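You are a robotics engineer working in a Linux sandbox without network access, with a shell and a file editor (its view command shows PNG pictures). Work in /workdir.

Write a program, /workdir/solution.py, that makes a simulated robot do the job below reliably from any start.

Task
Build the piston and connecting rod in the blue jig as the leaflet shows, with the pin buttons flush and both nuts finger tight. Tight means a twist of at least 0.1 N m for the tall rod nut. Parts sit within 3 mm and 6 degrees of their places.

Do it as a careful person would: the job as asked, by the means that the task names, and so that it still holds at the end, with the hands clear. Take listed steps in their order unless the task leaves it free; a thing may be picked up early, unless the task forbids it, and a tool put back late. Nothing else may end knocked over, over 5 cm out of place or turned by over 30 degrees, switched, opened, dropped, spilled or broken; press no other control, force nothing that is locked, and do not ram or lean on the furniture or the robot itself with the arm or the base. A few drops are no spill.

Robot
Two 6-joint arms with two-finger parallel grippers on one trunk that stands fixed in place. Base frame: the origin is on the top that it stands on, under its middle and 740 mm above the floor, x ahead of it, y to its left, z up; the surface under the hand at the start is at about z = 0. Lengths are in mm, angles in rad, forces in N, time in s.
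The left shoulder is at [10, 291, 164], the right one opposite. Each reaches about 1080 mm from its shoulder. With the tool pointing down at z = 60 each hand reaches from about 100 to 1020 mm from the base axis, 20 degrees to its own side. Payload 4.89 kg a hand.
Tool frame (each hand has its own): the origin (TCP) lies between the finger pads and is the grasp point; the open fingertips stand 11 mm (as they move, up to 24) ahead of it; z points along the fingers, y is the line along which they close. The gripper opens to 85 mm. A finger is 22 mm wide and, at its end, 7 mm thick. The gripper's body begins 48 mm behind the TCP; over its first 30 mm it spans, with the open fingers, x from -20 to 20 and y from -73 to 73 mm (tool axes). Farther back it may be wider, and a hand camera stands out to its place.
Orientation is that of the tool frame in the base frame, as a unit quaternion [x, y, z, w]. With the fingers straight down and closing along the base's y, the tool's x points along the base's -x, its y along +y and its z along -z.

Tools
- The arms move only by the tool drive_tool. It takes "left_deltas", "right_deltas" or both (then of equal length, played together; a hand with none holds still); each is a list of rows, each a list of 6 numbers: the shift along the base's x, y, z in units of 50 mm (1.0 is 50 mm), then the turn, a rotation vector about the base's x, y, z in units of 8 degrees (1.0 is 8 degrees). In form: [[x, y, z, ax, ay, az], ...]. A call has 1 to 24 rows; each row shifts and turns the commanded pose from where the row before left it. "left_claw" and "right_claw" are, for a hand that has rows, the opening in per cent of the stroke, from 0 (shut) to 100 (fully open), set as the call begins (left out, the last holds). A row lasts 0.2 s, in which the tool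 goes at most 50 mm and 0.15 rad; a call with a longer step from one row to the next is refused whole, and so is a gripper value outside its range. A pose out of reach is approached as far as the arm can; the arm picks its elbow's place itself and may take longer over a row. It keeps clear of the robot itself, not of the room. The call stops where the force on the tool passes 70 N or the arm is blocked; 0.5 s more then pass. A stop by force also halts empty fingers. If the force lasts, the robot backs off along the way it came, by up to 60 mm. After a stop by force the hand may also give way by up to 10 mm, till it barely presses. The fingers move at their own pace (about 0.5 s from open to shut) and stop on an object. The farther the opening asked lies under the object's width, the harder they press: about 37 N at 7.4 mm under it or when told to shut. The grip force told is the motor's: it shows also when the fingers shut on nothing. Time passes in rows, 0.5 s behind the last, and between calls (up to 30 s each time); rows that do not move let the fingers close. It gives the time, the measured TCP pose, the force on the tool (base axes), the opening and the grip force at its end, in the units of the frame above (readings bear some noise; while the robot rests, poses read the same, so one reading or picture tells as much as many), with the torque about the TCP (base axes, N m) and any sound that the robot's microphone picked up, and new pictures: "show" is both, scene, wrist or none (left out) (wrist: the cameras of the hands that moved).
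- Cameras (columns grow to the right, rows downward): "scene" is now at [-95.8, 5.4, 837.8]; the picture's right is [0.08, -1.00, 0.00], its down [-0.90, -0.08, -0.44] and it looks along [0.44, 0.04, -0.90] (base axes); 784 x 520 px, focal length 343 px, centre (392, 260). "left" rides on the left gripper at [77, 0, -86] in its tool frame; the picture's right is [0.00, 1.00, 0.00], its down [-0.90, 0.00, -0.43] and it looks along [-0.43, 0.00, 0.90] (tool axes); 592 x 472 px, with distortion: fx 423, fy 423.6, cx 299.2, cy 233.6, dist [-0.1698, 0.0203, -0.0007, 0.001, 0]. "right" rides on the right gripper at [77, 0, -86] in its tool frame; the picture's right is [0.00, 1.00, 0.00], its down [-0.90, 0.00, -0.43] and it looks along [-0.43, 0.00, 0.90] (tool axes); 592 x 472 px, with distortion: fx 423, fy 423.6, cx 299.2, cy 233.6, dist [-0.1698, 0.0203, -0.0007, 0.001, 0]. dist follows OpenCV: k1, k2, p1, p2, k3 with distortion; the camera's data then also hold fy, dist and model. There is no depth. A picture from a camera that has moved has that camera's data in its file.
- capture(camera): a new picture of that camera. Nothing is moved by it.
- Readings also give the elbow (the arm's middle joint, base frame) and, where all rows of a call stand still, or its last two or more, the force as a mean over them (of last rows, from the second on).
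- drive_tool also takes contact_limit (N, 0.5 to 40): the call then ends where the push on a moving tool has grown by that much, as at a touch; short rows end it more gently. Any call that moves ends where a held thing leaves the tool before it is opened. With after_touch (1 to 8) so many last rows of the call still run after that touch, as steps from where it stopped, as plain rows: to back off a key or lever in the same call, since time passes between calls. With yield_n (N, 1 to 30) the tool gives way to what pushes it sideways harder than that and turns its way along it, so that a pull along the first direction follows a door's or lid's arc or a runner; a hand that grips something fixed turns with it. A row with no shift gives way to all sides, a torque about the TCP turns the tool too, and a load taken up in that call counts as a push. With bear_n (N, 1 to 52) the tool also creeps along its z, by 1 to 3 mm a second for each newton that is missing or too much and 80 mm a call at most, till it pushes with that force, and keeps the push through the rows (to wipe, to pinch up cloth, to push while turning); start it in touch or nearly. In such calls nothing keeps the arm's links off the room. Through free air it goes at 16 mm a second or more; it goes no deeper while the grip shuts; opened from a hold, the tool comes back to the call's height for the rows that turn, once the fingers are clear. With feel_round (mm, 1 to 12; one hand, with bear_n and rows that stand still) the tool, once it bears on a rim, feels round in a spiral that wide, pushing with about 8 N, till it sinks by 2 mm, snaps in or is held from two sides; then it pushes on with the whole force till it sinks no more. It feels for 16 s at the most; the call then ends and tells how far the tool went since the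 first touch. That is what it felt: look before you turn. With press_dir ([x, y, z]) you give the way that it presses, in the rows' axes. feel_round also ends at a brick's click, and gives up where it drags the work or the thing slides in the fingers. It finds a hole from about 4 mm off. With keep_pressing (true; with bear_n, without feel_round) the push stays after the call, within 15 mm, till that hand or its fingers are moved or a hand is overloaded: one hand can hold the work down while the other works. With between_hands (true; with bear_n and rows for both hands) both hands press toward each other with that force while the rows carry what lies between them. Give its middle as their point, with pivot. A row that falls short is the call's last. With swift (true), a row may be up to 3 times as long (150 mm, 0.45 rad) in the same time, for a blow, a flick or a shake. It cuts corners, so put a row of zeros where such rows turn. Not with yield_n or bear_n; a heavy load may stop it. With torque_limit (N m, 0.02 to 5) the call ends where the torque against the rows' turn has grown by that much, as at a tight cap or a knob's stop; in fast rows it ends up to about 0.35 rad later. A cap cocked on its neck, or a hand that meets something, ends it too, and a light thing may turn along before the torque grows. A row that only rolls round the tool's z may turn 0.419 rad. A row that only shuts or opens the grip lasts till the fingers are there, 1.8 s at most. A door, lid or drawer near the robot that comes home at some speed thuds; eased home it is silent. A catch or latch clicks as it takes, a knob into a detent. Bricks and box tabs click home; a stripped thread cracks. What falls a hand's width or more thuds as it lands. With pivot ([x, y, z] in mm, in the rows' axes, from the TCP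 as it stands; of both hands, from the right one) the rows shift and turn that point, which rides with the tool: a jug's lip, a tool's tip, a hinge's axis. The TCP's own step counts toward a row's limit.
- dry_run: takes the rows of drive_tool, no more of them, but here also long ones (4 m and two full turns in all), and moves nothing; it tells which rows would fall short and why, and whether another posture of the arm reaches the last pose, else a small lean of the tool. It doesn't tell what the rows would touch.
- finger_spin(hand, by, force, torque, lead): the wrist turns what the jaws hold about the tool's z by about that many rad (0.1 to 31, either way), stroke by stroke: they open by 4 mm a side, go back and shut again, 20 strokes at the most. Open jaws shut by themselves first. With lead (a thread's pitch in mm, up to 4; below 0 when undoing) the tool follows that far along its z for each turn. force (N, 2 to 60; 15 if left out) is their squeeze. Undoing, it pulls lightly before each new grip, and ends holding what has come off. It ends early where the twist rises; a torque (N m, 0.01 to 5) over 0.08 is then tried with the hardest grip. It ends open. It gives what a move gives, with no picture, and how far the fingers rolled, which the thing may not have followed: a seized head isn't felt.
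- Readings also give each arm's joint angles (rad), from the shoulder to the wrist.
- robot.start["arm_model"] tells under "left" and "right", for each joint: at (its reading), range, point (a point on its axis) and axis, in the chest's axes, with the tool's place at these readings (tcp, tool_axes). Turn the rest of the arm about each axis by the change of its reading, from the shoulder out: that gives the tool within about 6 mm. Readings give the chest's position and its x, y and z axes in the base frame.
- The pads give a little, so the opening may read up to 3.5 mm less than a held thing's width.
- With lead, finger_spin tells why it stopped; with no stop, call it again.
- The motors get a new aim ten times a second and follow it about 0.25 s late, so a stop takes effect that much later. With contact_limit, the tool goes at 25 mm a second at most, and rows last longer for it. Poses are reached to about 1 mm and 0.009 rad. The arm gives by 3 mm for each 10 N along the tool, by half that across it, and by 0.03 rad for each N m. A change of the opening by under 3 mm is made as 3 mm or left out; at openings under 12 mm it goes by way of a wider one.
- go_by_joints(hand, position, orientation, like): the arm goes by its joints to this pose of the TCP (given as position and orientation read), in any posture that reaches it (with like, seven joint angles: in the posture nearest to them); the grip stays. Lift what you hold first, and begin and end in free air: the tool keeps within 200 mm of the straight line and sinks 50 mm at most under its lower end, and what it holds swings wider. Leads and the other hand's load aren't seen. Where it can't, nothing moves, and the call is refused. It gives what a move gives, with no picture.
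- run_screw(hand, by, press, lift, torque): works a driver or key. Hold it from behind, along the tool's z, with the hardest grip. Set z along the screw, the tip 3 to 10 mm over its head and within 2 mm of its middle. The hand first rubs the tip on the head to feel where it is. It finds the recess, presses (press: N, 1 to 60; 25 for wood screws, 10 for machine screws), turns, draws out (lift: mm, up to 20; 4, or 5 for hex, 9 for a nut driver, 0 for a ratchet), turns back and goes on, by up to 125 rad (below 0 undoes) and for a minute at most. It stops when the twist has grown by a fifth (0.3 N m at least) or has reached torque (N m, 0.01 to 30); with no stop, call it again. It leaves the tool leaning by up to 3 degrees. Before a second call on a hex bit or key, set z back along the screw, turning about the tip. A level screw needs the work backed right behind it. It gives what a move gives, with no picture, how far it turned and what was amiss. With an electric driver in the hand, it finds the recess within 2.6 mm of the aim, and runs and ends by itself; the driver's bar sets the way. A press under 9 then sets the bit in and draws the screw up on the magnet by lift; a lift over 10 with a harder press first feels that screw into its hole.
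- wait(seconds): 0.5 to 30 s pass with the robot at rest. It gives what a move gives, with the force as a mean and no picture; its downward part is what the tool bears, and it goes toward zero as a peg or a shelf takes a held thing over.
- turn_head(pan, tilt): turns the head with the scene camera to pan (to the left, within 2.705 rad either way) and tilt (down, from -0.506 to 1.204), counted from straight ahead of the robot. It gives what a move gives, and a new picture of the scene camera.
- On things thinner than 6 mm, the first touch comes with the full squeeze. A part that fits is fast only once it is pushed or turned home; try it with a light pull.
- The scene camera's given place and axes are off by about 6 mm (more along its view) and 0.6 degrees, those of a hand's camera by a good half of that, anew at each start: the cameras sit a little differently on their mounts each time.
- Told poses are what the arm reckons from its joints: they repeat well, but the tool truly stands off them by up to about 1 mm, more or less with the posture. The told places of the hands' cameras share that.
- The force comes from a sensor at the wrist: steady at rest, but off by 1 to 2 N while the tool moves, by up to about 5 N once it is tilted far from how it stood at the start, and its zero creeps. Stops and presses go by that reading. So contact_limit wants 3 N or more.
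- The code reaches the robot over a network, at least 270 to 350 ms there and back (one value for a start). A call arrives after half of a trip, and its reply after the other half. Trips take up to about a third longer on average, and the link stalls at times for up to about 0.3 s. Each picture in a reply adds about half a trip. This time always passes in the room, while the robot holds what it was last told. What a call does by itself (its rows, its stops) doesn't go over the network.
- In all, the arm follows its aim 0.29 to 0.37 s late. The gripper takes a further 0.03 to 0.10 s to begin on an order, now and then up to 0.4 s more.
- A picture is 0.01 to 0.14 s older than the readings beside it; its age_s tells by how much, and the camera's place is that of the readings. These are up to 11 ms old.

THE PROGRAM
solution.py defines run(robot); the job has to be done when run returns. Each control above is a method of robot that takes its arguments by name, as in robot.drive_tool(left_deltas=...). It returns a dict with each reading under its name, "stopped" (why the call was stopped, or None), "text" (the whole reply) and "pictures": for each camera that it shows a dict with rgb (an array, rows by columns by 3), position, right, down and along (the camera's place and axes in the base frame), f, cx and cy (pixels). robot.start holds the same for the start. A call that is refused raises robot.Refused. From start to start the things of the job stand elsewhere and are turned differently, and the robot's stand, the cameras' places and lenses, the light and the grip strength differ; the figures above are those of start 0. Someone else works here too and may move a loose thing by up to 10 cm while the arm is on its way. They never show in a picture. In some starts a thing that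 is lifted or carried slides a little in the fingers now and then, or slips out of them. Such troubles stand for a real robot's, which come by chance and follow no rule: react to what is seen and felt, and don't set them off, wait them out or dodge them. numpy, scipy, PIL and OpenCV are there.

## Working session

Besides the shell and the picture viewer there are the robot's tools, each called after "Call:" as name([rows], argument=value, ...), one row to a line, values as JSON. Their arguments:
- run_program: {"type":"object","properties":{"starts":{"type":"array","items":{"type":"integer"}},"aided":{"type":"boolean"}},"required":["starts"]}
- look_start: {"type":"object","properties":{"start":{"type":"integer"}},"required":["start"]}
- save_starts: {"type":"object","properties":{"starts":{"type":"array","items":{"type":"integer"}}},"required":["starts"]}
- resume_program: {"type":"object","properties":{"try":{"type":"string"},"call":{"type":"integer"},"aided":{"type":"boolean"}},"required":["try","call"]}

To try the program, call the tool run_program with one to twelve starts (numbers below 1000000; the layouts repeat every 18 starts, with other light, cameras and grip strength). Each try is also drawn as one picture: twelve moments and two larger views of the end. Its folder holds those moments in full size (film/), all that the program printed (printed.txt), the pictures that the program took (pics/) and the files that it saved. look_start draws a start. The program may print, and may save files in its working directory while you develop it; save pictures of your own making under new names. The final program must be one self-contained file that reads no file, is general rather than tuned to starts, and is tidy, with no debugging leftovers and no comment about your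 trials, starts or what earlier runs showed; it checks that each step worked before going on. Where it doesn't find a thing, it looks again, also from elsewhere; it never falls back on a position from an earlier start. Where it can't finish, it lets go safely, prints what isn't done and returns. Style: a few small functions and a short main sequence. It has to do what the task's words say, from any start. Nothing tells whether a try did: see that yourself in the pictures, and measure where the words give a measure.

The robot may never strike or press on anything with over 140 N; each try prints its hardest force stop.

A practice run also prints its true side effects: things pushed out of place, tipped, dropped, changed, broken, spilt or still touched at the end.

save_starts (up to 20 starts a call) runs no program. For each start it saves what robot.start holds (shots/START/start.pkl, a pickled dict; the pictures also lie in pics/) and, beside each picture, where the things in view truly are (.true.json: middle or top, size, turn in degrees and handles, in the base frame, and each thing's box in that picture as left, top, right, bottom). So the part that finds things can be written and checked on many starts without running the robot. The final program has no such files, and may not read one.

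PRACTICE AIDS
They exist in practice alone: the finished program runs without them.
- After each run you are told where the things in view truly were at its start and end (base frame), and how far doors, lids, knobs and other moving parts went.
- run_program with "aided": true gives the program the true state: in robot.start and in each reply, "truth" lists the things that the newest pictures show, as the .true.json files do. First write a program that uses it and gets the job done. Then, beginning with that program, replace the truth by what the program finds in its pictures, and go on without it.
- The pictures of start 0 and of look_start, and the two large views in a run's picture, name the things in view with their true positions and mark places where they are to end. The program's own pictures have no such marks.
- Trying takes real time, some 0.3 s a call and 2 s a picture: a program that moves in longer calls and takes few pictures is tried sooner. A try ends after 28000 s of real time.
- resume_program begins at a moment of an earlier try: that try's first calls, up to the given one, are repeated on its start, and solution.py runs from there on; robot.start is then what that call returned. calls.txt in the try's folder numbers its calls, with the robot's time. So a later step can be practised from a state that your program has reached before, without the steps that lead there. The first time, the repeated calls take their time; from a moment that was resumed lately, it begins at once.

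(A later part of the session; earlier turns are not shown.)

```bash
cd /workdir; cat src/30_vision.py src/35_search.py
```

```text
# ---------------------------------------------------------------- pictures

class View:
    """A picture with its camera; `blind` holds triangles of what stands before the scene."""

    def __init__(self, picture):
        u, _, vt = np.linalg.svd(np.array([picture["right"], picture["down"], picture["along"]]).T)
        self.pose = self.told = frame(picture["position"], u @ vt)
        self.focus = np.array([picture["f"], picture.get("fy", picture["f"])])
        self.centre = np.array([picture["cx"], picture["cy"]]) - 0.5
        self.lens = np.array(picture.get("dist", np.zeros(5)), float)
        self.image = cv2.GaussianBlur(np.asarray(picture["rgb"], np.float32), (0, 0), 0.7)
        self.blind, self.field = np.zeros((0, 3, 3)), None

    @property
    def eye(self):
        return self.pose[:3, 3]

    def project(self, points):
        q = (points - self.eye) @ self.pose[:3, :3]
        x = q[..., :2] / np.maximum(q[..., 2:], 1.0)
        r2 = np.minimum((x * x).sum(-1, keepdims=True), 2.0)
        k1, k2, skew = self.lens[0], self.lens[1], self.lens[[3, 2]]
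        return (x * (1 + k1 * r2 + k2 * r2 * r2 + 2 * (x @ skew)[..., None]) + r2 * skew) * self.focus + self.centre

    def on_level(self, pixels, z):
        """The points at height z that these pixels look at."""
        flat = (np.asarray(pixels, float).reshape(-1, 1, 2) - self.centre) / self.focus
        flat = cv2.undistortPointsIter(flat, np.eye(3), self.lens, None, None, (3, 20, 1e-8))[:, 0]
        rays = np.c_[flat, np.ones(len(flat))] @ self.pose[:3, :3].T
        return self.eye + rays * (z - self.eye[2]) / np.minimum(rays[:, 2:], -0.05)

    def frames(self, points, margin=3):
        pixels = self.project(points)
        inside = (pixels > margin) & (pixels < np.array(self.image.shape[1::-1]) - 1 - margin)
        return inside.all(-1) & ((points - self.eye) @ self.pose[:3, 2] > 20)

    def sample(self, pixels):
        pixels = pixels.astype(np.float32)
        return cv2.remap(self.image, pixels[..., 0], pixels[..., 1], cv2.INTER_LINEAR,
                         borderMode=cv2.BORDER_REPLICATE)


def hidden(eye, points, triangles):
    """Which of the points lie behind one of the triangles."""
    a, b, c = (triangles - eye).astype(np.float32).transpose(1, 0, 2)
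    rays = (points - eye - 0.6 * unit(points - eye)).astype(np.float32)
    volume = (np.cross(a, b) * c).sum(1)
    solid = abs(volume) > 1e-2
    u, v, w = (rays @ (np.cross(p, q)[solid] / volume[solid, None]).T for p, q in ((a, b), (b, c), (c, a)))
    return ((np.minimum(np.minimum(u, v), w) > 0) & (u + v + w > 1)).any(1)


def outline(view, solid, cover=Shape(), gap=3.0):
    """Points on the edges of a solid that the view shows, `gap` pixels apart, and their directions."""
    a, b, n1, n2 = solid.edges.transpose(1, 0, 2)
    front1, front2 = ((view.eye - a) * n1).sum(1) > 0, ((view.eye - a) * n2).sum(1) > 0
    shown = np.where(solid.sharp, front1 | front2, front1 != front2)
    a, b = a[shown], b[shown]
    length = np.clip(norm(view.project(a) - view.project(b), axis=1), 1e-6, 700)
    ends = np.r_[0, np.cumsum(length)]
    marks = np.arange(gap / 2, ends[-1], gap)
    edge = np.searchsorted(ends, marks) - 1
    points = a[edge] + (b - a)[edge] * ((marks - ends[edge]) / length[edge])[:, None]
    keep = view.frames(points)
    keep[keep] = ~hidden(view.eye, points[keep], np.r_[solid.triangles, cover.triangles, view.blind])
    return points[keep], unit(b - a)[edge[keep]]


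def across(view, points, directions):
    """The pixels of points on edges, and the edges' normals in the picture."""
    pixels = view.project(points)
    return pixels, unit(view.project(points + 0.2 * directions) - pixels)[:, ::-1] * (1, -1)


def edge_offsets(view, pixels, normals, reach):
    """How far along each normal the likeliest edge in the picture lies, and how clear it is (0 to 1)."""
    span = np.arange(-reach - 1.5, reach + 1.51, 0.5)
    line = pixels[:, None] + normals[:, None] * span[:, None]
    profile = sum(view.sample(line + normals[:, None, ::-1] * (k, -k)) for k in (-1.5, 0, 1.5)) / 3
    slope = norm(profile[:, 2:] - profile[:, :-2], axis=2)
    low, mid, high, span = slope[:, :-2], slope[:, 1:-1], slope[:, 2:], span[2:-2]
    merit = (mid >= low) * (mid > high) * np.sqrt(mid) * np.exp(-0.5 * (span / (0.6 * reach)) ** 2)
    best = np.arange(len(pixels)), merit.argmax(1)
    low, mid, high = low[best], mid[best], high[best]
    offsets = span[best[1]] + np.clip(0.25 * (low - high) / np.minimum(low + high - 2 * mid, -1e-6), -0.5, 0.5)
    return offsets, np.clip((mid - 2) / 8, 0, 1) * (merit[best] > 0)


def edge_support(view, points, directions, shifts):
    """For each of the shifts, how many of these edge points it lays on edges in the picture."""
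    if len(points) == 0:
        return np.zeros(len(shifts))
    normals = 2 * across(view, points, directions)[1]
    pixels = view.project(points + shifts[:, None])
    return np.clip(norm(view.sample(pixels + normals) - view.sample(pixels - normals), axis=2) / 20, 0, 1).sum(1)


def slid(shape, pose, views, cover, axes, span):
    """The pose, shifted along two axes to where the shape fits best."""
    shifts = np.mgrid[-span:span:21j, -span:span:21j].reshape(2, -1).T @ axes
    support = sum(edge_support(view, *outline(view, shape.at(pose), cover, 5), shifts) for view in views)
    return shift(*shifts[np.argmax((support + 1) * (1 - 0.1 * norm(shifts, axis=1) / span))]) @ pose


def edge_equations(view, points, directions, pivot, reach):
    """For a twist about `pivot`: how it moves edge points in the picture, how far they should go, and weights."""
    if len(points) < 3:
        return np.zeros((0, 6)), np.zeros(0), np.zeros(0)
    pixels, normals = across(view, points, directions)
    local = apply(inv(pivot), points)
    slopes = [((view.project(apply(pivot @ twist(0.01 * e), local)) - pixels) * normals).sum(1) / 0.01
              for e in np.eye(6)]
    return (np.array(slopes).T,) + edge_offsets(view, pixels, normals, reach)


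def solve_robustly(slopes, offsets, weights, reach, spread, so_far):
    """The step that best closes the offsets, heeding outliers little and the total's expected spread."""
    stiffness = 1 / np.maximum(spread, 1e-4) ** 2
    step = np.zeros(len(spread))
    for _ in range(6):
        w = 0.3 * weights / (1 + ((offsets - slopes @ step) / (0.3 * reach)) ** 2) ** 2
        step = np.linalg.solve(slopes.T @ (slopes * w[:, None]) + np.diag(stiffness),
                               slopes.T @ (w * offsets) - stiffness * so_far)
    return step


def fit(shape, pose, views, spread, cover=Shape(), reaches=(5, 4, 3, 2, 2), pivot=np.eye(4)):
    """Moves a shape onto the edges in the views; `spread` is how far each twist about `pivot` may go.

    Gives the pose and the share of the shape's edges that the views bear out."""
    total = np.zeros(6)
    for reach in reaches:
        solid = shape.at(pose)
        rows = [edge_equations(view, *outline(view, solid, cover), pose @ pivot, reach) for view in views]
        slopes, offsets, weights = (np.concatenate(part) for part in zip(*rows))
        if len(offsets) < 10:
            return pose, 0.0
        step = solve_robustly(slopes, offsets, weights, reach, np.array(spread, float), total)
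        pose, total = pose @ pivot @ twist(step) @ inv(pivot), total + step
    return pose, weights[abs(offsets - slopes @ step) < 1].sum() / (len(weights) + 10)


def refit(shape, pose, views, spread, cover, pivot, axes, span):
    """Fits a shape where it is expected, unless it fits clearly better after a shift along the two axes."""
    here, there = (fit(shape, start, views, spread, cover, pivot=pivot)
                   for start in (pose, slid(shape, pose, views, cover, axes, span)))
    return there if there[1] > here[1] + 0.05 else here


# ---------------------------------------------------------------- finding things

UPRIGHT, ON_END, OVERTURNED = np.eye(4), turn("x", 90), turn("x", 180)

# The ways in which a thing can rest, each with the turn about z after which it looks the same.
RESTS = {
    "jig": [(UPRIGHT, 180)], "rack": [(UPRIGHT, 180)],
    "pin board": [(UPRIGHT, 360)], "bearing board": [(UPRIGHT, 360)],
    "piston": [(UPRIGHT, 180), (OVERTURNED, 1), (ON_END, 360), (turn("y", 90), 360)],
    "rod": [(turn("x", 89), 360)],
    "pin": [(UPRIGHT, 180), (ON_END, 1)],
    "button": [(ON_END, 1), (turn("x", -14), 360)],
    "shell": [(UPRIGHT, 180), (OVERTURNED, 180), (ON_END, 360)],
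    "gauge": [(UPRIGHT, 180), (ON_END, 1)],
    "cap": [(UPRIGHT, 180), (OVERTURNED, 180), (ON_END, 360)],
    "nut": [(UPRIGHT, 60), (OVERTURNED, 1), (turn("x", 98), 360)],
}
FLAT, LEANING, LEVEL = (5, 5, 1, 0.01, 0.01, 8), (5, 5, 4, 8, 8, 8), np.eye(3)[:2]
FIXTURES = ("jig", "leaflet", "rack", "pin board", "bearing board")
FEET = sum((lathe([(radius, 0), (radius, 100)]).at(shift(x, y)) for x, y, radius in
            ((0, 0, 50), (60, 420, 95), (60, -420, 95))), Shape())
BENCH = np.array([[-330.0, -560.0], [760.0, 560.0]])


def middle(shape):
    return (shape.triangles.min((0, 1)) + shape.triangles.max((0, 1))) / 2


def resting(shape, attitude):
    """The pose of a shape that lies in this attitude on z = 0, with its middle over the origin."""
    points = apply(attitude, shape.triangles.reshape(-1, 3))
    return shift(*-(points.min(0) + points.max(0))[:2] / 2, -points[:, 2].min()) @ attitude


def edge_field(view):
    """A view's edges on a map of the table round the camera's foot: doubled direction times clarity; sight."""
    coarse = np.mgrid[-395:396:10, -395:396:10, 0:1].T[0] * view.eye[2] / 300 + view.eye * (1, 1, 0)
    points = coarse.reshape(-1, 3)
    seen = (view.frames(points) & ~hidden(view.eye, points, view.blind)).reshape(80, 80, 1)
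    fine = cv2.resize(np.dstack([view.project(coarse), seen]).astype(np.float32), (800, 800))
    picture, seen = view.sample(fine[..., :2]), fine[..., 2] > 0.95
    gx, gy = (cv2.Sobel(picture, cv2.CV_32F, *axis, scale=1 / 8) for axis in ((1, 0), (0, 1)))
    cosine, sine = (gx * gx - gy * gy).sum(2), (2 * gx * gy).sum(2)
    power = np.hypot(cosine, sine) + 1e-6
    clarity = np.clip((np.sqrt(power) - 2) / 7, 0, 1) * seen / power
    return (127 * np.dstack([cosine * clarity, sine * clarity, seen])).astype(np.int8)


def height_map(solid):
    """Gives a function that tells how high the solid stands over points of the table."""
    top = np.zeros((np.ptp(BENCH, axis=0)[::-1] / 2).astype(int), np.float32)
    for corners in solid.triangles[np.argsort(solid.triangles[..., 2].max(1))]:
        cv2.fillConvexPoly(top, np.round((corners[:, :2] - BENCH[0]) / 2).astype(np.int32), corners[:, 2].max())

    def height_at(points):
        cells = np.clip(np.round((points[..., :2] - BENCH[0]) / 2).astype(int), 0, np.array(top.shape[::-1]) - 1)
        return top[cells[..., 1], cells[..., 0]]
    return height_at


class Chart:
    """A grid over a part of the table, on which the edges of all views are laid at any level."""

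    def __init__(self, views, corners, cell):
        self.origin, self.cell = corners[0], cell
        self.size = tuple(int(n) for n in (corners[1] - corners[0]) / cell)
        self.fields, self.levels = [], {}
        for view in views:
            view.field = edge_field(view) if view.field is None else view.field
            side = int(800 / max(300 * cell / view.eye[2], 1))
            field = cv2.resize(view.field.astype(np.float32) / 127, (side, side), interpolation=cv2.INTER_AREA)
            field = cv2.GaussianBlur(field, (0, 0), 0.4 if side == 800 else 0.7)
            field[..., :2] /= np.maximum(np.hypot(field[..., :1], field[..., 1:2]), min(side / 640, 1))
            self.fields.append((view.eye, field))

    def edges_at(self, z):
        if z not in self.levels:
            total = np.zeros(self.size[::-1] + (3,), np.float32)
            for eye, field in self.fields:
                scale = len(field) * 0.375 / max(eye[2] - z, 1)
                onto = np.c_[np.eye(2) * scale * self.cell, (self.origin - eye[:2]) * scale + (len(field) - 1) / 2]
                total += cv2.warpAffine(field, onto, self.size, flags=cv2.INTER_LINEAR | cv2.WARP_INVERSE_MAP)
            self.levels[z] = [np.pad(total[..., k] / (total[..., 2] + 0.4), 40) for k in (0, 1)]
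        return self.levels[z]

    def match(self, points, directions):
        """How well edges at these points are borne out, with the origin over each cell."""
        score = np.zeros(self.size[::-1], np.float32)
        for point, angle in zip(points, 2 * np.arctan2(directions[:, 1], directions[:, 0])):
            x, y = np.round(point[:2] / self.cell).astype(int) + 40
            level = round(point[2] / (2 * self.cell)) * 2 * self.cell
            for edges, share in zip(self.edges_at(level), (-np.cos(angle), -np.sin(angle))):
                cv2.scaleAdd(edges[y:y + self.size[1], x:x + self.size[0]], share / len(points), score, score)
        return score


def top_view(solid, cell):
    """Points on the level edges that a solid shows from above, and their directions."""
    above = View(dict(rgb=np.zeros((200, 200)), position=(0, 0, 3000), right=(1, 0, 0), down=(0, -1, 0),
                      along=(0, 0, -1), f=3000 / cell, cx=100, cy=100))
    points, directions = outline(above, solid, gap=1.2)
    level = np.flatnonzero(abs(directions[:, 2]) < 0.5)
    level = level[::1 + len(level) // 70]
    return points[level], directions[level]


def likely_poses(shape, rests, floors, views, ground, corners):
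    """The poses at which a resting shape fits the views' edges best, where the ground leaves room for it.

    Each comes with a handicap, which is for lying in an unusual way."""
    radius = norm(np.ptp(shape.triangles, axis=(0, 1))[:2]) / 2
    chart = Chart(views, corners, np.clip(radius / 20, 1.5, 6))
    top, found = ground(chart.origin + chart.cell * np.indices(chart.size).T), []
    for (attitude, period), floor in product(rests, floors):
        room = cv2.erode(abs(top - floor), np.ones((3, 3))) < 4
        if not room.any():
            continue
        rest, handicap = shift(z=floor) @ resting(shape, attitude), 0.1 * (attitude is not rests[0][0])
        points, directions = top_view(shape.at(rest), chart.cell)
        turns = [turn("z", yaw) for yaw in np.arange(0, period, np.degrees(1.8 * chart.cell / radius))]
        best, which = np.zeros_like(top), np.zeros(top.shape, int)
        for index, turned in enumerate(turns):
            score = chart.match(apply(turned, points), apply(turned, directions))
            which[score > best], best = index, np.maximum(best, score)
        best *= room
        for _ in range(5):
            _, score, _, cell = cv2.minMaxLoc(best)
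            place = shift(*chart.origin + chart.cell * np.array(cell)) @ turns[which[cell[::-1]]]
            found.append((score - handicap / 2, place @ rest, handicap))
            cv2.circle(best, cell, 6, 0, -1)
    return [entry[1:] for entry in sorted(found, key=lambda entry: -entry[0])[:8] if entry[0] > 0.05]


def level_pivot(shape, pose):
    """The base's axes at the middle of a shape, in the shape's frame."""
    return frame(middle(shape), pose[:3, :3].T)


def fit_resting(shape, pose, views, cover, may_lean, span=6):
    """Fits a shape without tilting it, unless a lean fits clearly better."""
    pose, pivot = slid(shape, pose, views, cover, LEVEL, span), level_pivot(shape, pose)
    flat = fit(shape, pose, views, FLAT, cover, pivot=pivot)
    leaning = fit(shape, flat[0], views, LEANING, cover, (6, 5, 4, 3, 2, 2), pivot) if may_lean else flat
    return leaning if leaning[1] > flat[1] + 0.07 else flat


def locate(name, shape, views, cover, corners=BENCH, haunts=(), refuted=()):
    """Where in the views a thing rests, among the things in `cover`, and how well it fits there.

    It may rest on the table, on a board or at one of its haunts, but not at a refuted place."""
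    loose, ground = kind_of(name) not in FIXTURES, height_map(cover + FEET)

    def tried(pose, handicap, free=True):
        place = apply(pose, middle(shape))
        near = sorted((view for view in views if view.frames(place)), key=lambda view: norm(view.eye - place))[:5]
        pose, quality = fit_resting(shape, pose, near, cover, loose, 6 if loose else 16) if near else (pose, 0)
        afloat = apply(pose, shape.triangles)[..., 2].min() - ground(place)
        pose = shift(z=-afloat) @ pose if free and abs(afloat) < 2.5 else pose
        points = skin_at(name, pose)
        sunk = free and np.mean(np.maximum(points[:, 2], 0) < ground(points) - 3) > 0.15
        return 0 if sunk or any(norm(place - other) < 10 for other in refuted) else quality - handicap, pose, handicap, free

    guesses = likely_poses(shape, RESTS[kind_of(name)], (0, 11) if loose else (0,), views, ground, corners)
    found = [tried(*guess) for guess in guesses] + [tried(pose, 0, False) for pose in haunts]
    for _, pose, *rest in sorted(found, key=lambda entry: -entry[0])[:2]:
        pivot = level_pivot(shape, pose)
        found += [tried(pose @ pivot @ turn("z", yaw) @ inv(pivot), *rest) for yaw in (-10, 0, 10, 180)]
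    quality, pose = max(found, key=lambda entry: entry[0], default=(0, np.eye(4)))[:2]
    return pose, quality


def shows_brass(view, button):
    """Whether a close view is yellow where it should have a button's face."""
    face = apply(button, np.mgrid[-3:4, 0:1, -3:4].reshape(3, -1).T)
    red, green, blue = view.sample(view.project(face)[None])[0].T + 4
    note("brass", np.median(np.minimum(red, green) * green / (red * blue)))  # dev
    return view.frames(face).all() and np.median(np.minimum(red, green) * green / (red * blue)) > 1.4


def locate_leaflet(view):
    """The pose at which the leaflet's face is best seen as a white sheet on a darker ground."""
    def border(margin):
        u, v = 210 + margin, 153 + margin
        corners = np.array([(-u, -v), (u, -v), (u, v), (-u, v)])
        y, up = np.linspace(corners, np.roll(corners, 1, 0), 8, endpoint=False).reshape(-1, 2).T
        return np.c_[0.5 * up - 20, y, 0.866 * up + 132]

    places = np.mgrid[120:720:12, -300:300:12, 0:1].reshape(3, -1).T
    best = np.eye(4), 0.0
    for yaw in np.r_[-30:31:3, 150:211:3]:
        inside, outside = (view.sample(view.project(apply(turn("z", yaw), border(margin) + places[:, None]))).min(2)
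                           for margin in (-8, 14))
        score = np.clip((inside - outside) / 40, -1, 1).mean(1)
        if score.max() > best[1]:
            best = turn("z", yaw) @ shift(*places[score.argmax()]), score.max()
    return best[0]


def pad_edges(view):
    """Points on those edges of the finger pads that their own camera sees best, and their directions."""
    ends = np.array([(11, 6.5, -34), (11, 6.5, -4), (11, 1.4, -35), (11, 1.4, -4), (-11, 0, -34), (-11, 0, -4),
                     (11, 1.5, -3.7), (11, 6.5, -3.7), (11, 2, -37.6), (11, 6.5, -37.6), (-8, 0, 0), (8, 0, 0)])
    ends += (0, view.opening / 2, tip_reach(view.opening))
    ends = apply(view.tool, np.r_[ends, ends * (1, -1, 1)])
    return np.linspace(ends[::2], ends[1::2], 8).reshape(-1, 3), np.tile(unit(ends[1::2] - ends[::2]), (8, 1))


def calibrate(views, jig):
    """How a hand's camera sits off its told place, from its pads and the jig. Gives that and the jig's pose."""
    shifts = np.mgrid[-9:9:0.8, -9:9:0.8, -16:16:0.8].reshape(3, -1).T
    support = sum(edge_support(view, *pad_edges(view), shifts @ view.told[:3, :3].T) for view in views[:3])
    total, spread = np.r_[-shifts[support.argmax()], np.zeros(7)], np.array([4, 4, 4, 0.4, 0.4, 0.4, 20, 20, 3, 10])
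    for view in views:
        view.pose = view.told @ twist(total[:6])
    jig = slid(SHAPES["jig"], jig, views, Shape(), LEVEL, 15)
    for reach in (6, 5, 4, 3, 2, 2):
        rows = []
        for view in views:
            view.pose = view.told @ twist(total[:6])
            edges = outline(view, SHAPES["jig"].at(jig))
            slopes, offsets, weights = edge_equations(view, *edges, view.pose, reach)
            rows.append((np.c_[-slopes, edge_equations(view, *edges, jig, reach)[0][:, [0, 1, 2, 5]]], offsets, weights))
            slopes, offsets, weights = edge_equations(view, *pad_edges(view), view.pose, min(reach, 4))
            rows.append((np.c_[-slopes, np.zeros((len(slopes), 4))], offsets, weights))
        step = solve_robustly(*(np.concatenate(part) for part in zip(*rows)), reach, spread, total)
        total, jig = total + step, jig @ shift(*step[6:9]) @ turn("z", step[9])
    return twist(total[:6]), jig
```

```bash
cd /workdir; cat src/40_arms.py src/50_find.py src/60_plan.py
```

```text
# ---------------------------------------------------------------- moving and looking

ROW_UNITS = np.array([50, 50, 50, 8, 8, 8])
ASIDE, FAR_ASIDE, PARKING_HEIGHT = 20, 120, 600


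class Arm:
    """One arm, with what it was last told, what it holds and how its camera sits."""

    def __init__(self, robot, side):
        self.robot, self.side, self.reading = robot, side, robot.start
        self.bias, self.mount = np.eye(4), np.eye(4)
        self.aim, self.opening = self.pose, self.width
        self.holds = self.grip = self.exit = None
        self.busy = False

    @property
    def pose(self):
        axes = Rotation.from_quat(self.reading[self.side + "_orientation"]).as_matrix()
        return self.bias @ frame(self.reading[self.side + "_position"], axes)

    @property
    def width(self):
        return self.reading[self.side + "_width"]

    @property
    def parked(self):
        return posture_of(self.side, self.aim)[2] > PARKING_HEIGHT - 30

    @property
    def load(self):
        """The box about the held part, in the tool's frame."""
        if self.holds is None:
            return None
        points = skin_at(self.holds, inv(self.grip))[:, :3]
        return np.c_[points.min(0) - 2, points.max(0) + 2].ravel()

    def rows(self, poses):
        steps = [step_between(a, b) / ROW_UNITS for a, b in zip([self.aim] + poses, poses)]
        return {self.side + "_deltas": np.array(steps).tolist()}

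    def drive(self, poses, opening=None, **limits):
        """Plays one row for each pose. Gives the reason if the robot stopped."""
        self.opening = self.opening if opening is None else min(opening, WIDE_OPEN)
        claw = {self.side + "_claw": 100 * self.opening / WIDE_OPEN} if opening is not None else {}
        self.reading = self.robot.drive_tool(**self.rows(poses), **claw, **limits)
        miss = step_between(poses[-1], self.pose)
        lost = self.reading["stopped"] or norm(miss[:3]) > 3 or norm(miss[3:]) > 2
        self.aim = self.pose if lost else stepped(poses[-1], miss * (0 if limits else 0.5))
        watch(self, poses, limits)  # dev
        return self.reading["stopped"]

    def glide(self, poses, pace=45, **limits):
        """Moves through the poses on straight lines. Gives the reason if the robot stopped."""
        poses = [p for a, b in zip([self.aim] + poses, poses) for p in line(a, b, pace)]
        while poses:
            poses = line(self.aim, poses[0], 49) + poses[1:]
            if self.drive(poses[:24], **limits):
                return self.reading["stopped"]
            poses = poses[24:]
        return None

    def move(self, poses, pace=45, **limits):
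        """Glides to the last pose, or raises a setback."""
        stopped = self.glide(poses, pace, **limits)
        if stopped or apart(self.pose, poses[-1])[0] > 5:
            raise Setback(f"the {self.side} arm did not get there ({(stopped or 'it fell short')[:100]})")

    def settle(self, pose):
        for _ in range(3):
            if any(np.greater(apart(self.pose, pose), (0.6, 0.5))):
                self.move([pose], 10)

    def set_jaws(self, opening):
        self.drive([self.aim], opening)

    def back_off(self):
        """Leaves a tight place by the way that was noted on entering it."""
        if self.exit is not None:
            self.glide([frame(self.exit[:3, 3], self.aim[:3, :3])], 5, contact_limit=25)
        self.exit, self.busy = None, False

    def fault(self, poses):
        """Why the arm could not go through the poses, if so."""
        try:
            reply = self.robot.dry_run(**self.rows(poses))
        except self.robot.Refused as refusal:
            return str(refusal)
        return None if "every row is in reach" in reply else reply["text"]


class Cell:
    """The two arms and what is known of the things about them."""

    def __init__(self, robot):
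        self.robot = robot
        self.arms = [Arm(robot, side) for side in SIDES]
        self.things, self.last_seen = {}, {}
        self.kept, self.built = list(KEPT), []
        self.chance = np.random.default_rng(0)

    def parts_in(self, holder):
        return [name for name in self.kept if KEPT[name][0] == holder]

    def place(self, name, pose):
        self.things[name] = self.last_seen[name] = pose
        for part in self.parts_in(name):
            self.place(part, pose @ KEPT[part][1])

    def forget(self, name):
        self.kept = [part for part in self.kept if part != name]
        for thing in [name] + self.parts_in(name):
            self.things.pop(thing, None)

    def shape(self, name):
        """A thing's shape, with the parts that it keeps."""
        return sum((shape_of(part).at(KEPT[part][1]) for part in self.parts_in(name)), shape_of(name))

    def solid(self, names=None, without=()):
        """The known things, or some of them, as one shape."""
        names = self.things if names is None else names
        return sum((shape_of(name).at(self.things[name]) for name in names if name not in without), Shape())

    def other(self, arm):
        return self.arms[arm is self.arms[0]]

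    def free_arms(self):
        return [arm for arm in self.arms if not arm.busy and arm.holds is None]

    def parking(self, arm, swing):
        """Where a hand will be once it has been asked to swing aside."""
        now = posture_of(arm.side, arm.aim)[0]
        swing = min(swing, swing_limits(arm.side, arm.aim, self.things)[1] - 3)
        if arm.busy or arm.parked and now > swing - 3:
            return arm.aim
        return pose_of(arm.side, (max(swing, now), 330, PARKING_HEIGHT, 0, 0, 0))

    def room(self, arm, swing=FAR_ASIDE, without=()):
        """The room that an arm has once the other has swung aside; with no swing, the other stays."""
        other = self.other(arm)
        things = {name: pose for name, pose in self.things.items() if name not in without}
        return Room(arm.side, things, swing_limits(arm.side, arm.aim, things),
                    links(other.side, other.aim if swing is None else self.parking(other, swing)))

    def look(self, arm):
        reply = self.robot.capture(camera=arm.side)
        view = View(reply["pictures"][arm.side])
        view.opening, view.tool = arm.width, arm.bias @ view.told @ inv(CAMERA)
        view.pose = arm.bias @ view.told @ arm.mount
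        bars = [MAST] + links(arm.side, arm.pose)[:3] + links(self.other(arm).side, self.other(arm).pose)
        keep(view, arm, self, reply)  # dev
        fingers = finger_shape(arm.width).at(view.tool)
        view.blind = sum((bar(*link) for link in bars), SHAPES["stand"] + fingers).triangles
        return view


def cheapest(options, surcharge):
    """Yields options (cost, ...) by their cost plus a surcharge, of which it works out as few as it can."""
    waiting = []
    for index, (cost, *option) in enumerate(sorted(options, key=lambda option: option[0])):
        while waiting and waiting[0][0] <= cost:
            yield heapq.heappop(waiting)[2]
        cost += surcharge(*option) if cost < np.inf else 0
        if cost < np.inf:
            heapq.heappush(waiting, (cost, index, (cost, *option)))
    yield from (option for _, _, option in sorted(waiting))


def follow(arm, route, opening=None):
    """Goes up first, so that the corner is not cut and the jaws open in free air."""
    if apart(arm.aim, route[0])[0] > 3:
        arm.move(route[:1])
    if opening is not None and opening != arm.opening:
        arm.set_jaws(opening)
    arm.move(route[1:])


def park(cell, arm, swing=ASIDE):
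    goal = cell.parking(arm, swing)
    if goal is not arm.aim:
        route = cell.room(arm, None).route(arm.aim, goal, arm.width, arm.load)
        if route is None:
            arm.glide([shift(z=20) @ arm.aim], contact_limit=15)
            raise Setback(f"the {arm.side} arm has no way out")
        follow(arm, route)


def travel(cell, arm, goal, opening=None, then=()):
    """Takes the hand to the goal, provided that it can go on to the poses in `then`. Tells whether it did."""
    width = arm.width if opening is None else opening
    for swing in (ASIDE, FAR_ASIDE):
        room = cell.room(arm, swing)
        route = room.route(arm.aim, goal, width, arm.load)
        if route is None or any(room.clearance(pose, width) == -99 for pose in then):
            continue
        park(cell, cell.other(arm), swing)
        trial = route[:1] + route[-2:0:-(len(route) // 5 + 1)][::-1] + [goal]
        for pose in then:
            leg = across_to(arm.side, trial[-1], pose)
            trial += leg[::-max(len(leg) // 4 + 1, 6)][::-1]
        fault = arm.fault(trial[:24])
        if fault is None:
            follow(arm, route, opening)
            return True
        note("fault", arm.side, fault[:150])  # dev
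        if "other arm" not in fault:
            break
    return False


def look_at(cell, target, distance, yaw=None, slant=0, arms=None):
    """A picture of the target, taken as nearly as can be with the hand at this yaw and the sight at this slant."""
    def camera_stops(arm):
        room, roll = cell.room(arm), posture_of(arm.side, arm.aim)[5]
        for turned, slanted, farther in product(range(0, 360, 30), {slant, 0, 20, 35}, (0, 100)):
            sight = frame(target) @ turn("z", turned) @ turn("y", -slanted) @ shift(z=distance + farther)
            pose = sight @ turn("y", 15) @ DOWN @ frame(-CAMERA[:3, 3])
            change = abs(posture_of(arm.side, pose)[5] - roll) / 8 if yaw is None else abs(wrap(turned - yaw))
            yield change + abs(slanted - slant) + farther / 2 + effort(arm, target), arm, room, pose, sight[:3, 3]

    def blocked(arm, room, pose, eye):
        sight = np.c_[np.linspace(0.9 * target + 0.1 * eye, eye, 12), np.zeros(12)]
        free = (room.clearance(pose, WIDE_OPEN) > 22
                and ball_gap(sight, np.r_[room.bounds, balls_along(links(arm.side, pose)[:3])]) > 10)
        return 100 * hidden(eye, target[None] + (0, 0, 8), cover)[0] if free else np.inf

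    cover = (cell.solid() + SHAPES["stand"]).triangles
    stops = (stop for arm in arms or cell.free_arms() for stop in camera_stops(arm))
    for _, arm, _, pose, _ in islice(cheapest(stops, blocked), 12):
        if travel(cell, arm, pose, WIDE_OPEN):
            return [cell.look(arm)]
    return []


def effort(arm, place):
    """The cost of using this arm at this place: for coming out of its parking, and for reaching across."""
    return 30 * arm.parked + 0.2 * max(-place[1] * SIDES[arm.side], 0)


# ---------------------------------------------------------------- getting to know the bench

INNER_STOPS, OUTER_STOPS = (np.array([(390, y, 0), (110, y, 0), (110, -y, 0), (390, -y, 0)], float) for y in (110, 330))
CERTAIN, SURE, LIKELY = 0.55, 0.4, 0.22


def around(place, span):
    return np.clip(place[:2] + np.array([[-span], [span]]), *BENCH)


def tour(cell, stops, arms=None):
    return [view for stop in stops for view in look_at(cell, stop, 430, arms=arms)]


def searches(cell, name):
    """Where to look for a thing next, and which part of the bench to search then: near its last place, then all."""
    if name in cell.last_seen:
        place = np.r_[np.clip(cell.last_seen[name][:2, 3], *BENCH), 0]
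        yield [place], around(place, 140)
        yield [place + step for step in ((90, 90, 0), (-90, 90, 0), (-90, -90, 0), (90, -90, 0))], around(place, 260)
    yield np.r_[OUTER_STOPS[:2], INNER_STOPS, OUTER_STOPS[2:]], BENCH
    yield [np.array([x, y, 0.0]) for x, y in ((560, -330), (250, -220), (-120, -150), (-120, 150), (250, 220), (560, 330))], BENCH


def look_closely(cell, name, pose, views, haunts):
    """Locates a thing anew about a pose, in close views, which it adds to the others."""
    shape = cell.shape(name)
    place, distance = apply(pose, middle(shape)), 200 + np.ptp(shape.triangles, axis=(0, 1)).max()
    close = [view for yaw in (-60, 60) for view in look_at(cell, place, distance, yaw, 20)]
    views += close
    haunts = [haunt for haunt in haunts if apart(haunt, pose)[0] < 25]
    pose, quality = locate(name, shape, close, cell.solid(), around(place, 20), haunts)
    note("closely", name, pose, quality)  # dev
    return pose, quality * (kind_of(name) != "button" or any(shows_brass(view, pose) for view in close))


def find(cell, name, views, haunts=()):
    """Finds a thing in the views or in new ones, which it adds to them. Unless it is certain, it looks closely."""
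    shape = cell.shape(name)
    for stops, corners in chain([((), BENCH)] if views else [], searches(cell, name)):
        views += tour(cell, stops)
        refuted = []
        for _ in range(3):
            pose, quality = locate(name, shape, views, cell.solid(), corners, haunts, refuted)
            note("locate", name, pose, quality)  # dev
            if quality < LIKELY:
                break
            if quality < CERTAIN or len(stops):
                refuted.append(apply(pose, middle(shape)))
                pose, quality = look_closely(cell, name, pose, views, haunts)
            if quality > SURE:
                return cell.place(name, pose)
    raise Unfinished(f"the {name} was not found")


def set_up(cell, arm, views):
    """Finds how an arm's camera sits and how the arm errs, so that it sees the jig at its place on z = 0."""
    jig, new = cell.things["jig"], []
    for yaw, slant in ((-80, 30), (0, 10), (80, 30), (-150 * SIDES[arm.side], 20)):
        new += look_at(cell, jig[:3, 3] + (0, 0, 60), 360, yaw, slant, [arm])
    mount, seen = calibrate(new, jig) if len(new) > 1 else (None, None)
    if mount is None or fit(SHAPES["jig"], seen, new, [0.01] * 6, reaches=(2,))[1] < SURE:
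        raise Setback(f"the {arm.side} camera does not agree with the jig")
    if views:
        cell.place("jig", shift(z=-seen[2, 3]) @ seen)
    arm.mount, arm.bias = mount, frame(cell.things["jig"][:3, 3] - seen[:3, 3])
    arm.aim = arm.bias @ arm.aim
    note("set up", arm.side, seen, arm.bias[:3, 3])  # dev
    for view in views + new:
        view.pose, view.field = arm.bias @ view.told @ mount, None
    return views + new


def find_jig(cell, arm):
    """Finds the jig roughly, with one arm. Gives the views."""
    views = []
    for stops in (INNER_STOPS, INNER_STOPS * (1, 0, 1) + (60, 0, 0)):
        views += tour(cell, stops * (1, SIDES[arm.side], 1), [arm])
        pose, quality = locate("jig", SHAPES["jig"], views, cell.solid(["leaflet"]))
        note("jig", pose, quality)  # dev
        if quality > LIKELY:
            cell.place("jig", pose)
            return views
    raise Unfinished("the jig was not found")


def survey(cell):
    """Finds all things. The arm that is turned farther inward begins, as the rack may stand by a shoulder."""
    first, second = sorted(cell.arms, key=lambda arm: posture_of(arm.side, arm.aim)[0])
    for arm in cell.arms:
        arm.aim, arm.bias, arm.mount = inv(arm.bias) @ arm.aim, np.eye(4), np.eye(4)
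    cell.things.clear()
    cell.place("leaflet", locate_leaflet(View(cell.robot.start["pictures"]["scene"])))
    park(cell, second)
    views = set_up(cell, first, find_jig(cell, first))
    second.busy = True
    find(cell, "rack", views)
    second.busy = False
    views += set_up(cell, second, [])
    views += tour(cell, OUTER_STOPS * (1, SIDES[second.side], 1))
    cell.place("leaflet", fit_resting(SHAPES["leaflet"], cell.things["leaflet"], views, Shape(), False, 20)[0])
    for name in ("bearing board", "pin board", "piston", "cap", "first nut", "second nut"):
        find(cell, name, views)
    jig = cell.things["jig"]
    if (inv(jig) @ cell.things["pin board"])[1, 3] > 0:
        cell.place("jig", jig @ turn("z", 180))
    return True


# ---------------------------------------------------------------- choosing grasps

# A grasp is the tool's pose in a part's frame, with the part's width there and the opening to come with.
Grasp = namedtuple("Grasp", "pose width opening cost")
# A goal is a pose for a part, the way from there to where it sets out, and the things to take sight on.
Goal = namedtuple("Goal", "pose way guides cost")

UP = np.array([0.0, 0, 1])
HOVER, SPARE, MOST_TILT, SEATING_TILT = 40, 8, 56, 33
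HALF_TURNS = [UPRIGHT, turn("z", 180)]
ROLLS = [turn("y", angle) for angle in range(0, 360, 30)]
ROUND_ABOUT = {"pin": 1, "button": 1, "gauge": 1, "nut": 2}
SYMMETRIES = {"piston": HALF_TURNS, "rod": HALF_TURNS, "shell": HALF_TURNS, "cap": HALF_TURNS, "button": ROLLS,
              "pin": [a @ b for a in HALF_TURNS for b in ROLLS], "gauge": [a @ b for a in HALF_TURNS for b in ROLLS],
              "nut": [turn("z", angle) for angle in range(0, 360, 60)]}


def pinch(point, yaw, width, depths, offsets=(0,), cost=0, lean=0):
    """Yields the grasps all round a closing line, which runs along y unless it is turned by `yaw` or `lean`.

    The tips go past the point by one of the depths (the deeper, the more sliding the grasp outlasts),
    and the pads are set off to the side by one of the offsets."""
    line = frame(point) @ turn("z", yaw) @ turn("x", lean) @ DOWN
    for swing, depth, offset, flip in product(range(0, 360, 15), depths, offsets, HALF_TURNS):
        pose = line @ turn("y", swing) @ shift(offset, 0, depth - tip_reach(width)) @ flip
        for spare, extra in ((14, 0), (7, 10)):
            yield Grasp(pose, width, min(width + spare, WIDE_OPEN), cost + extra + abs(offset) + 3 * (depths[0] - depth))


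PINCHES = {
    "piston": [((0, 0, z), yaw, 56, (16, 8), (0,), abs(yaw) / 2) for z in (38, 12) for yaw in (0, -20, 20, -55, 55, 90)],
    "rod": [((0, 0, 12), 90, 64.8, (9,)), ((0, 0, -10), 90, 74, (3,), (0, -8, 8), 20)],
    "pin": [((0, -14.5, 0), 90, 14, (9,), (-7, 7)), ((0, -13, 0), 90, 14, (4,), (-7, 7), 20)],
    "button": [((0, 0.7, 0), 90, 14, (7,), (-8.5, 8.5)), ((0, 1.2, 0), 90, 14, (2.5,), (-8.5, 8.5), 20),
               ((0, 13, 0), 90, 7.6, (2,), (-7, 0, 7), 60)],
    "shell": [((x, 0, z), 0, 25.2, (9, 2.2), (0, -7, 7), abs(x)) for x, z in arc(20, 210, 330, 5)],
    "gauge": [((0, 0, 0), 0, 26, (5,)), ((0, -6, 0), 90, 33.4, (4,), (0, -7, 7), 30)],
    "cap": [((0, 0, 10), 90, 73.4, (7, 3), (0, -8, 8)), ((0, 0, 14), 90, 73.4, (3,), (-4, 4), 20),
            ((0, 0, 29), 0, 20, (4,), (0,), 10), ((0, 0, 31), 0, 20, (4,), (0, -7, 7), 18),
            ((0, 0, 25.1), 0, 19.3, (6,), (0,), 20, 90)],
    "nut": [((0, 0, 11.5), 0, 13, (7.5, 4), (0, -7, 7)), ((0, 0, 10), 90, 15, (3, 0), (0, -7, 7), 60),
            ((0, 0, 11.5), 90, 15, (0,), (-3.5, 3.5), 70),
            *(((0, 0, 10), yaw, 14, (0,), (-3, 3), 150, lean) for yaw in (-12, 12) for lean in (-2, 2))],
}


@cache
def grasps_of(kind):
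    grasps = (grasp._replace(pose=same @ grasp.pose)
              for way in PINCHES[kind] for grasp in pinch(*way) for same in SYMMETRIES[kind])
    return list({(np.round(grasp.pose * 20).astype(int).tobytes(), grasp.opening): grasp for grasp in grasps}.values())


def variants(name, goals):
    """The goals in all turns in which the part looks the same."""
    return [goal._replace(pose=goal.pose @ same) for goal in goals for same in SYMMETRIES[kind_of(name)]]


def tilts(parts, grasps, most):
    """The tool's tilt for each pose of a part and each grasp; infinite if too much, or if a tip meets the table."""
    x, y, z, height = np.einsum("mi,nij->jmn", np.array(parts)[:, 2], [grasp.pose for grasp in grasps])
    width = np.array([grasp.width for grasp in grasps])
    lowest = height + z * tip_reach(width) - 11 * abs(x) - (width / 2 + 7.5) * abs(y)
    angles = np.degrees(np.arccos(np.clip(-z, -1, 1)))
    return np.where((angles < most) & (lowest > -1), angles, np.inf)


def goal_costs(part, goals, grasps, slack=0):
    """For each goal and each grasp, the cost of taking a part there, leaving aside what is in the way."""
    most = [[slack + (SEATING_TILT if goal.guides else MOST_TILT)] for goal in goals]
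    return (tilts([goal.pose for goal in goals], grasps, most)
            + [[goal.cost + 0.05 * apart(part, goal.pose)[1]] for goal in goals])


def taking_cost(room, tool, grasp):
    hover = tool @ shift(z=-HOVER)
    return room.crowding([tool, tool @ shift(z=-15), hover, shift(z=60) @ hover], grasp.opening)


def putting_cost(room, goal, grip, width, least=0.3):
    """The cost of a tight fit at a goal, and of a camera that looks against the way in."""
    tool = goal.pose @ grip
    way_in = [frame(share * goal.way) @ tool for share in (0, 1, 0.5, 0.2)]
    way_out = [tool, tool @ shift(z=-HOVER), shift(z=60) @ tool @ shift(z=-HOVER)]
    cost = room.crowding(way_in, width, least) + 30 * max(-tool[:2, 0] @ unit(goal.way)[:2], 0)
    return cost + room.crowding(way_out, min(width + SPARE, WIDE_OPEN), least) if cost < np.inf else cost


def best_goals(room, goals, costs, grasp, least=0.3):
    """Yields the goals that a grasp serves, each with its whole cost, the best first."""
    options = [(costs[index], goals[index]) for index in np.argsort(costs)[:40]]
    return cheapest(options, lambda goal: putting_cost(room, goal, grasp.pose, grasp.width, least))


def plans(cell, name, goals, arms):
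    """Yields arm, grasp and goal by which a part can be taken to a goal: the best first, and no two alike."""
    def surcharge(arm, grasp, costs):
        tool, (room, cleared) = part @ grasp.pose, rooms[arm]
        if taking_cost(room, tool, grasp) + cleared.crowding([tool], grasp.width) == np.inf:
            return np.inf
        putting = next(best_goals(cleared, goals, costs, grasp), [np.inf])[0] - costs.min()
        return taking_cost(room, tool, grasp) + cleared.crowding([tool], grasp.width) + putting

    part, goals, grasps = cell.things[name], variants(name, goals), grasps_of(kind_of(name))
    taking = [(tilt + grasp.cost, grasp) for tilt, grasp in zip(tilts([part], grasps, MOST_TILT)[0], grasps) if tilt < np.inf]
    putting = goal_costs(part, goals, [grasp for _, grasp in taking]).T if taking else []
    options = ((cost + costs.min() + effort(arm, part[:3, 3]), arm, grasp, costs)
               for (cost, grasp), costs in zip(taking, putting) for arm in arms)
    rooms, offered = {arm: (cell.room(arm), cell.room(arm, without=[name])) for arm in arms}, set()
    for _, arm, grasp, costs in cheapest(options, surcharge):
        for _, goal in islice(best_goals(rooms[arm][1], goals, costs, grasp), 2):
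            likeness = arm, np.round(np.array([part, goal.pose]) @ grasp.pose * (3, 3, 3, 0.02)).astype(int).tobytes()
            if likeness not in offered:
                offered.add(likeness)
                yield arm, grasp, goal


def placings(cell, arm, goals):
    """Yields the goals that the held part can be taken to, the best first."""
    goals, grasp = variants(arm.holds, goals), Grasp(arm.grip, arm.width, arm.width, 0)
    costs = goal_costs(arm.pose @ inv(arm.grip), goals, [grasp], slack=4)[:, 0]
    return (goal for _, goal in best_goals(cell.room(arm), goals, costs, grasp, -1))


def spare_goals(cell, name, final):
    """Places to set a part down at, in order to take it anew: the better, the more it lies as it finally shall.

    Their costs hold some chance, so that a second attempt differs from the first."""
    def tightness(points, radius):
        free = cdist(points, taken[:, :points.shape[1]]).min(1) - radius
        return 2000 / np.clip(free, 0.1, 70)

    kind, shape = kind_of(name), shape_of(name)
    taken = np.concatenate([skin_at(*thing) for thing in cell.things.items() if thing[0] != name])
    spots = np.mgrid[150:411:20, -330:331:20].reshape(2, -1).T
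    costs = tightness(spots, norm(np.ptp(shape.triangles, axis=(0, 1))) / 2) + 0.1 * norm(spots - (330, 0), axis=1)
    goals = []
    while costs.min() < 200 and len(goals) < 150:
        spot, cost = spots[costs.argmin()], costs.min()
        costs[norm(spots - spot, axis=1) < 90] = np.inf
        for (attitude, _), yaw in product(RESTS[kind], range(0, 360, 30)):
            pose = shift(*spot) @ turn("z", yaw) @ resting(shape, attitude)
            top = max(((pose @ same)[:3, :3] @ final.pose[2, :3] for same in SYMMETRIES[kind]), key=lambda v: v[2])
            next_hand = pose[:3, 3] + 130 * unit(top + UP)
            goals.append(Goal(pose, 25 * UP, [], cost + 2.5 * np.degrees(np.arccos(np.clip(top[2], -1, 1)))
                              + min(tightness(next_hand[None], 40)[0], 100) + cell.chance.uniform(0, 15)))
    if name in KEPT and kind != "button" and KEPT[name][0] in cell.things:
        holder, seat = KEPT[name]
        goals.append(Goal(cell.things[holder] @ seat, (115 if kind == "rod" else 35) * UP, [holder], 30))
    return goals
```

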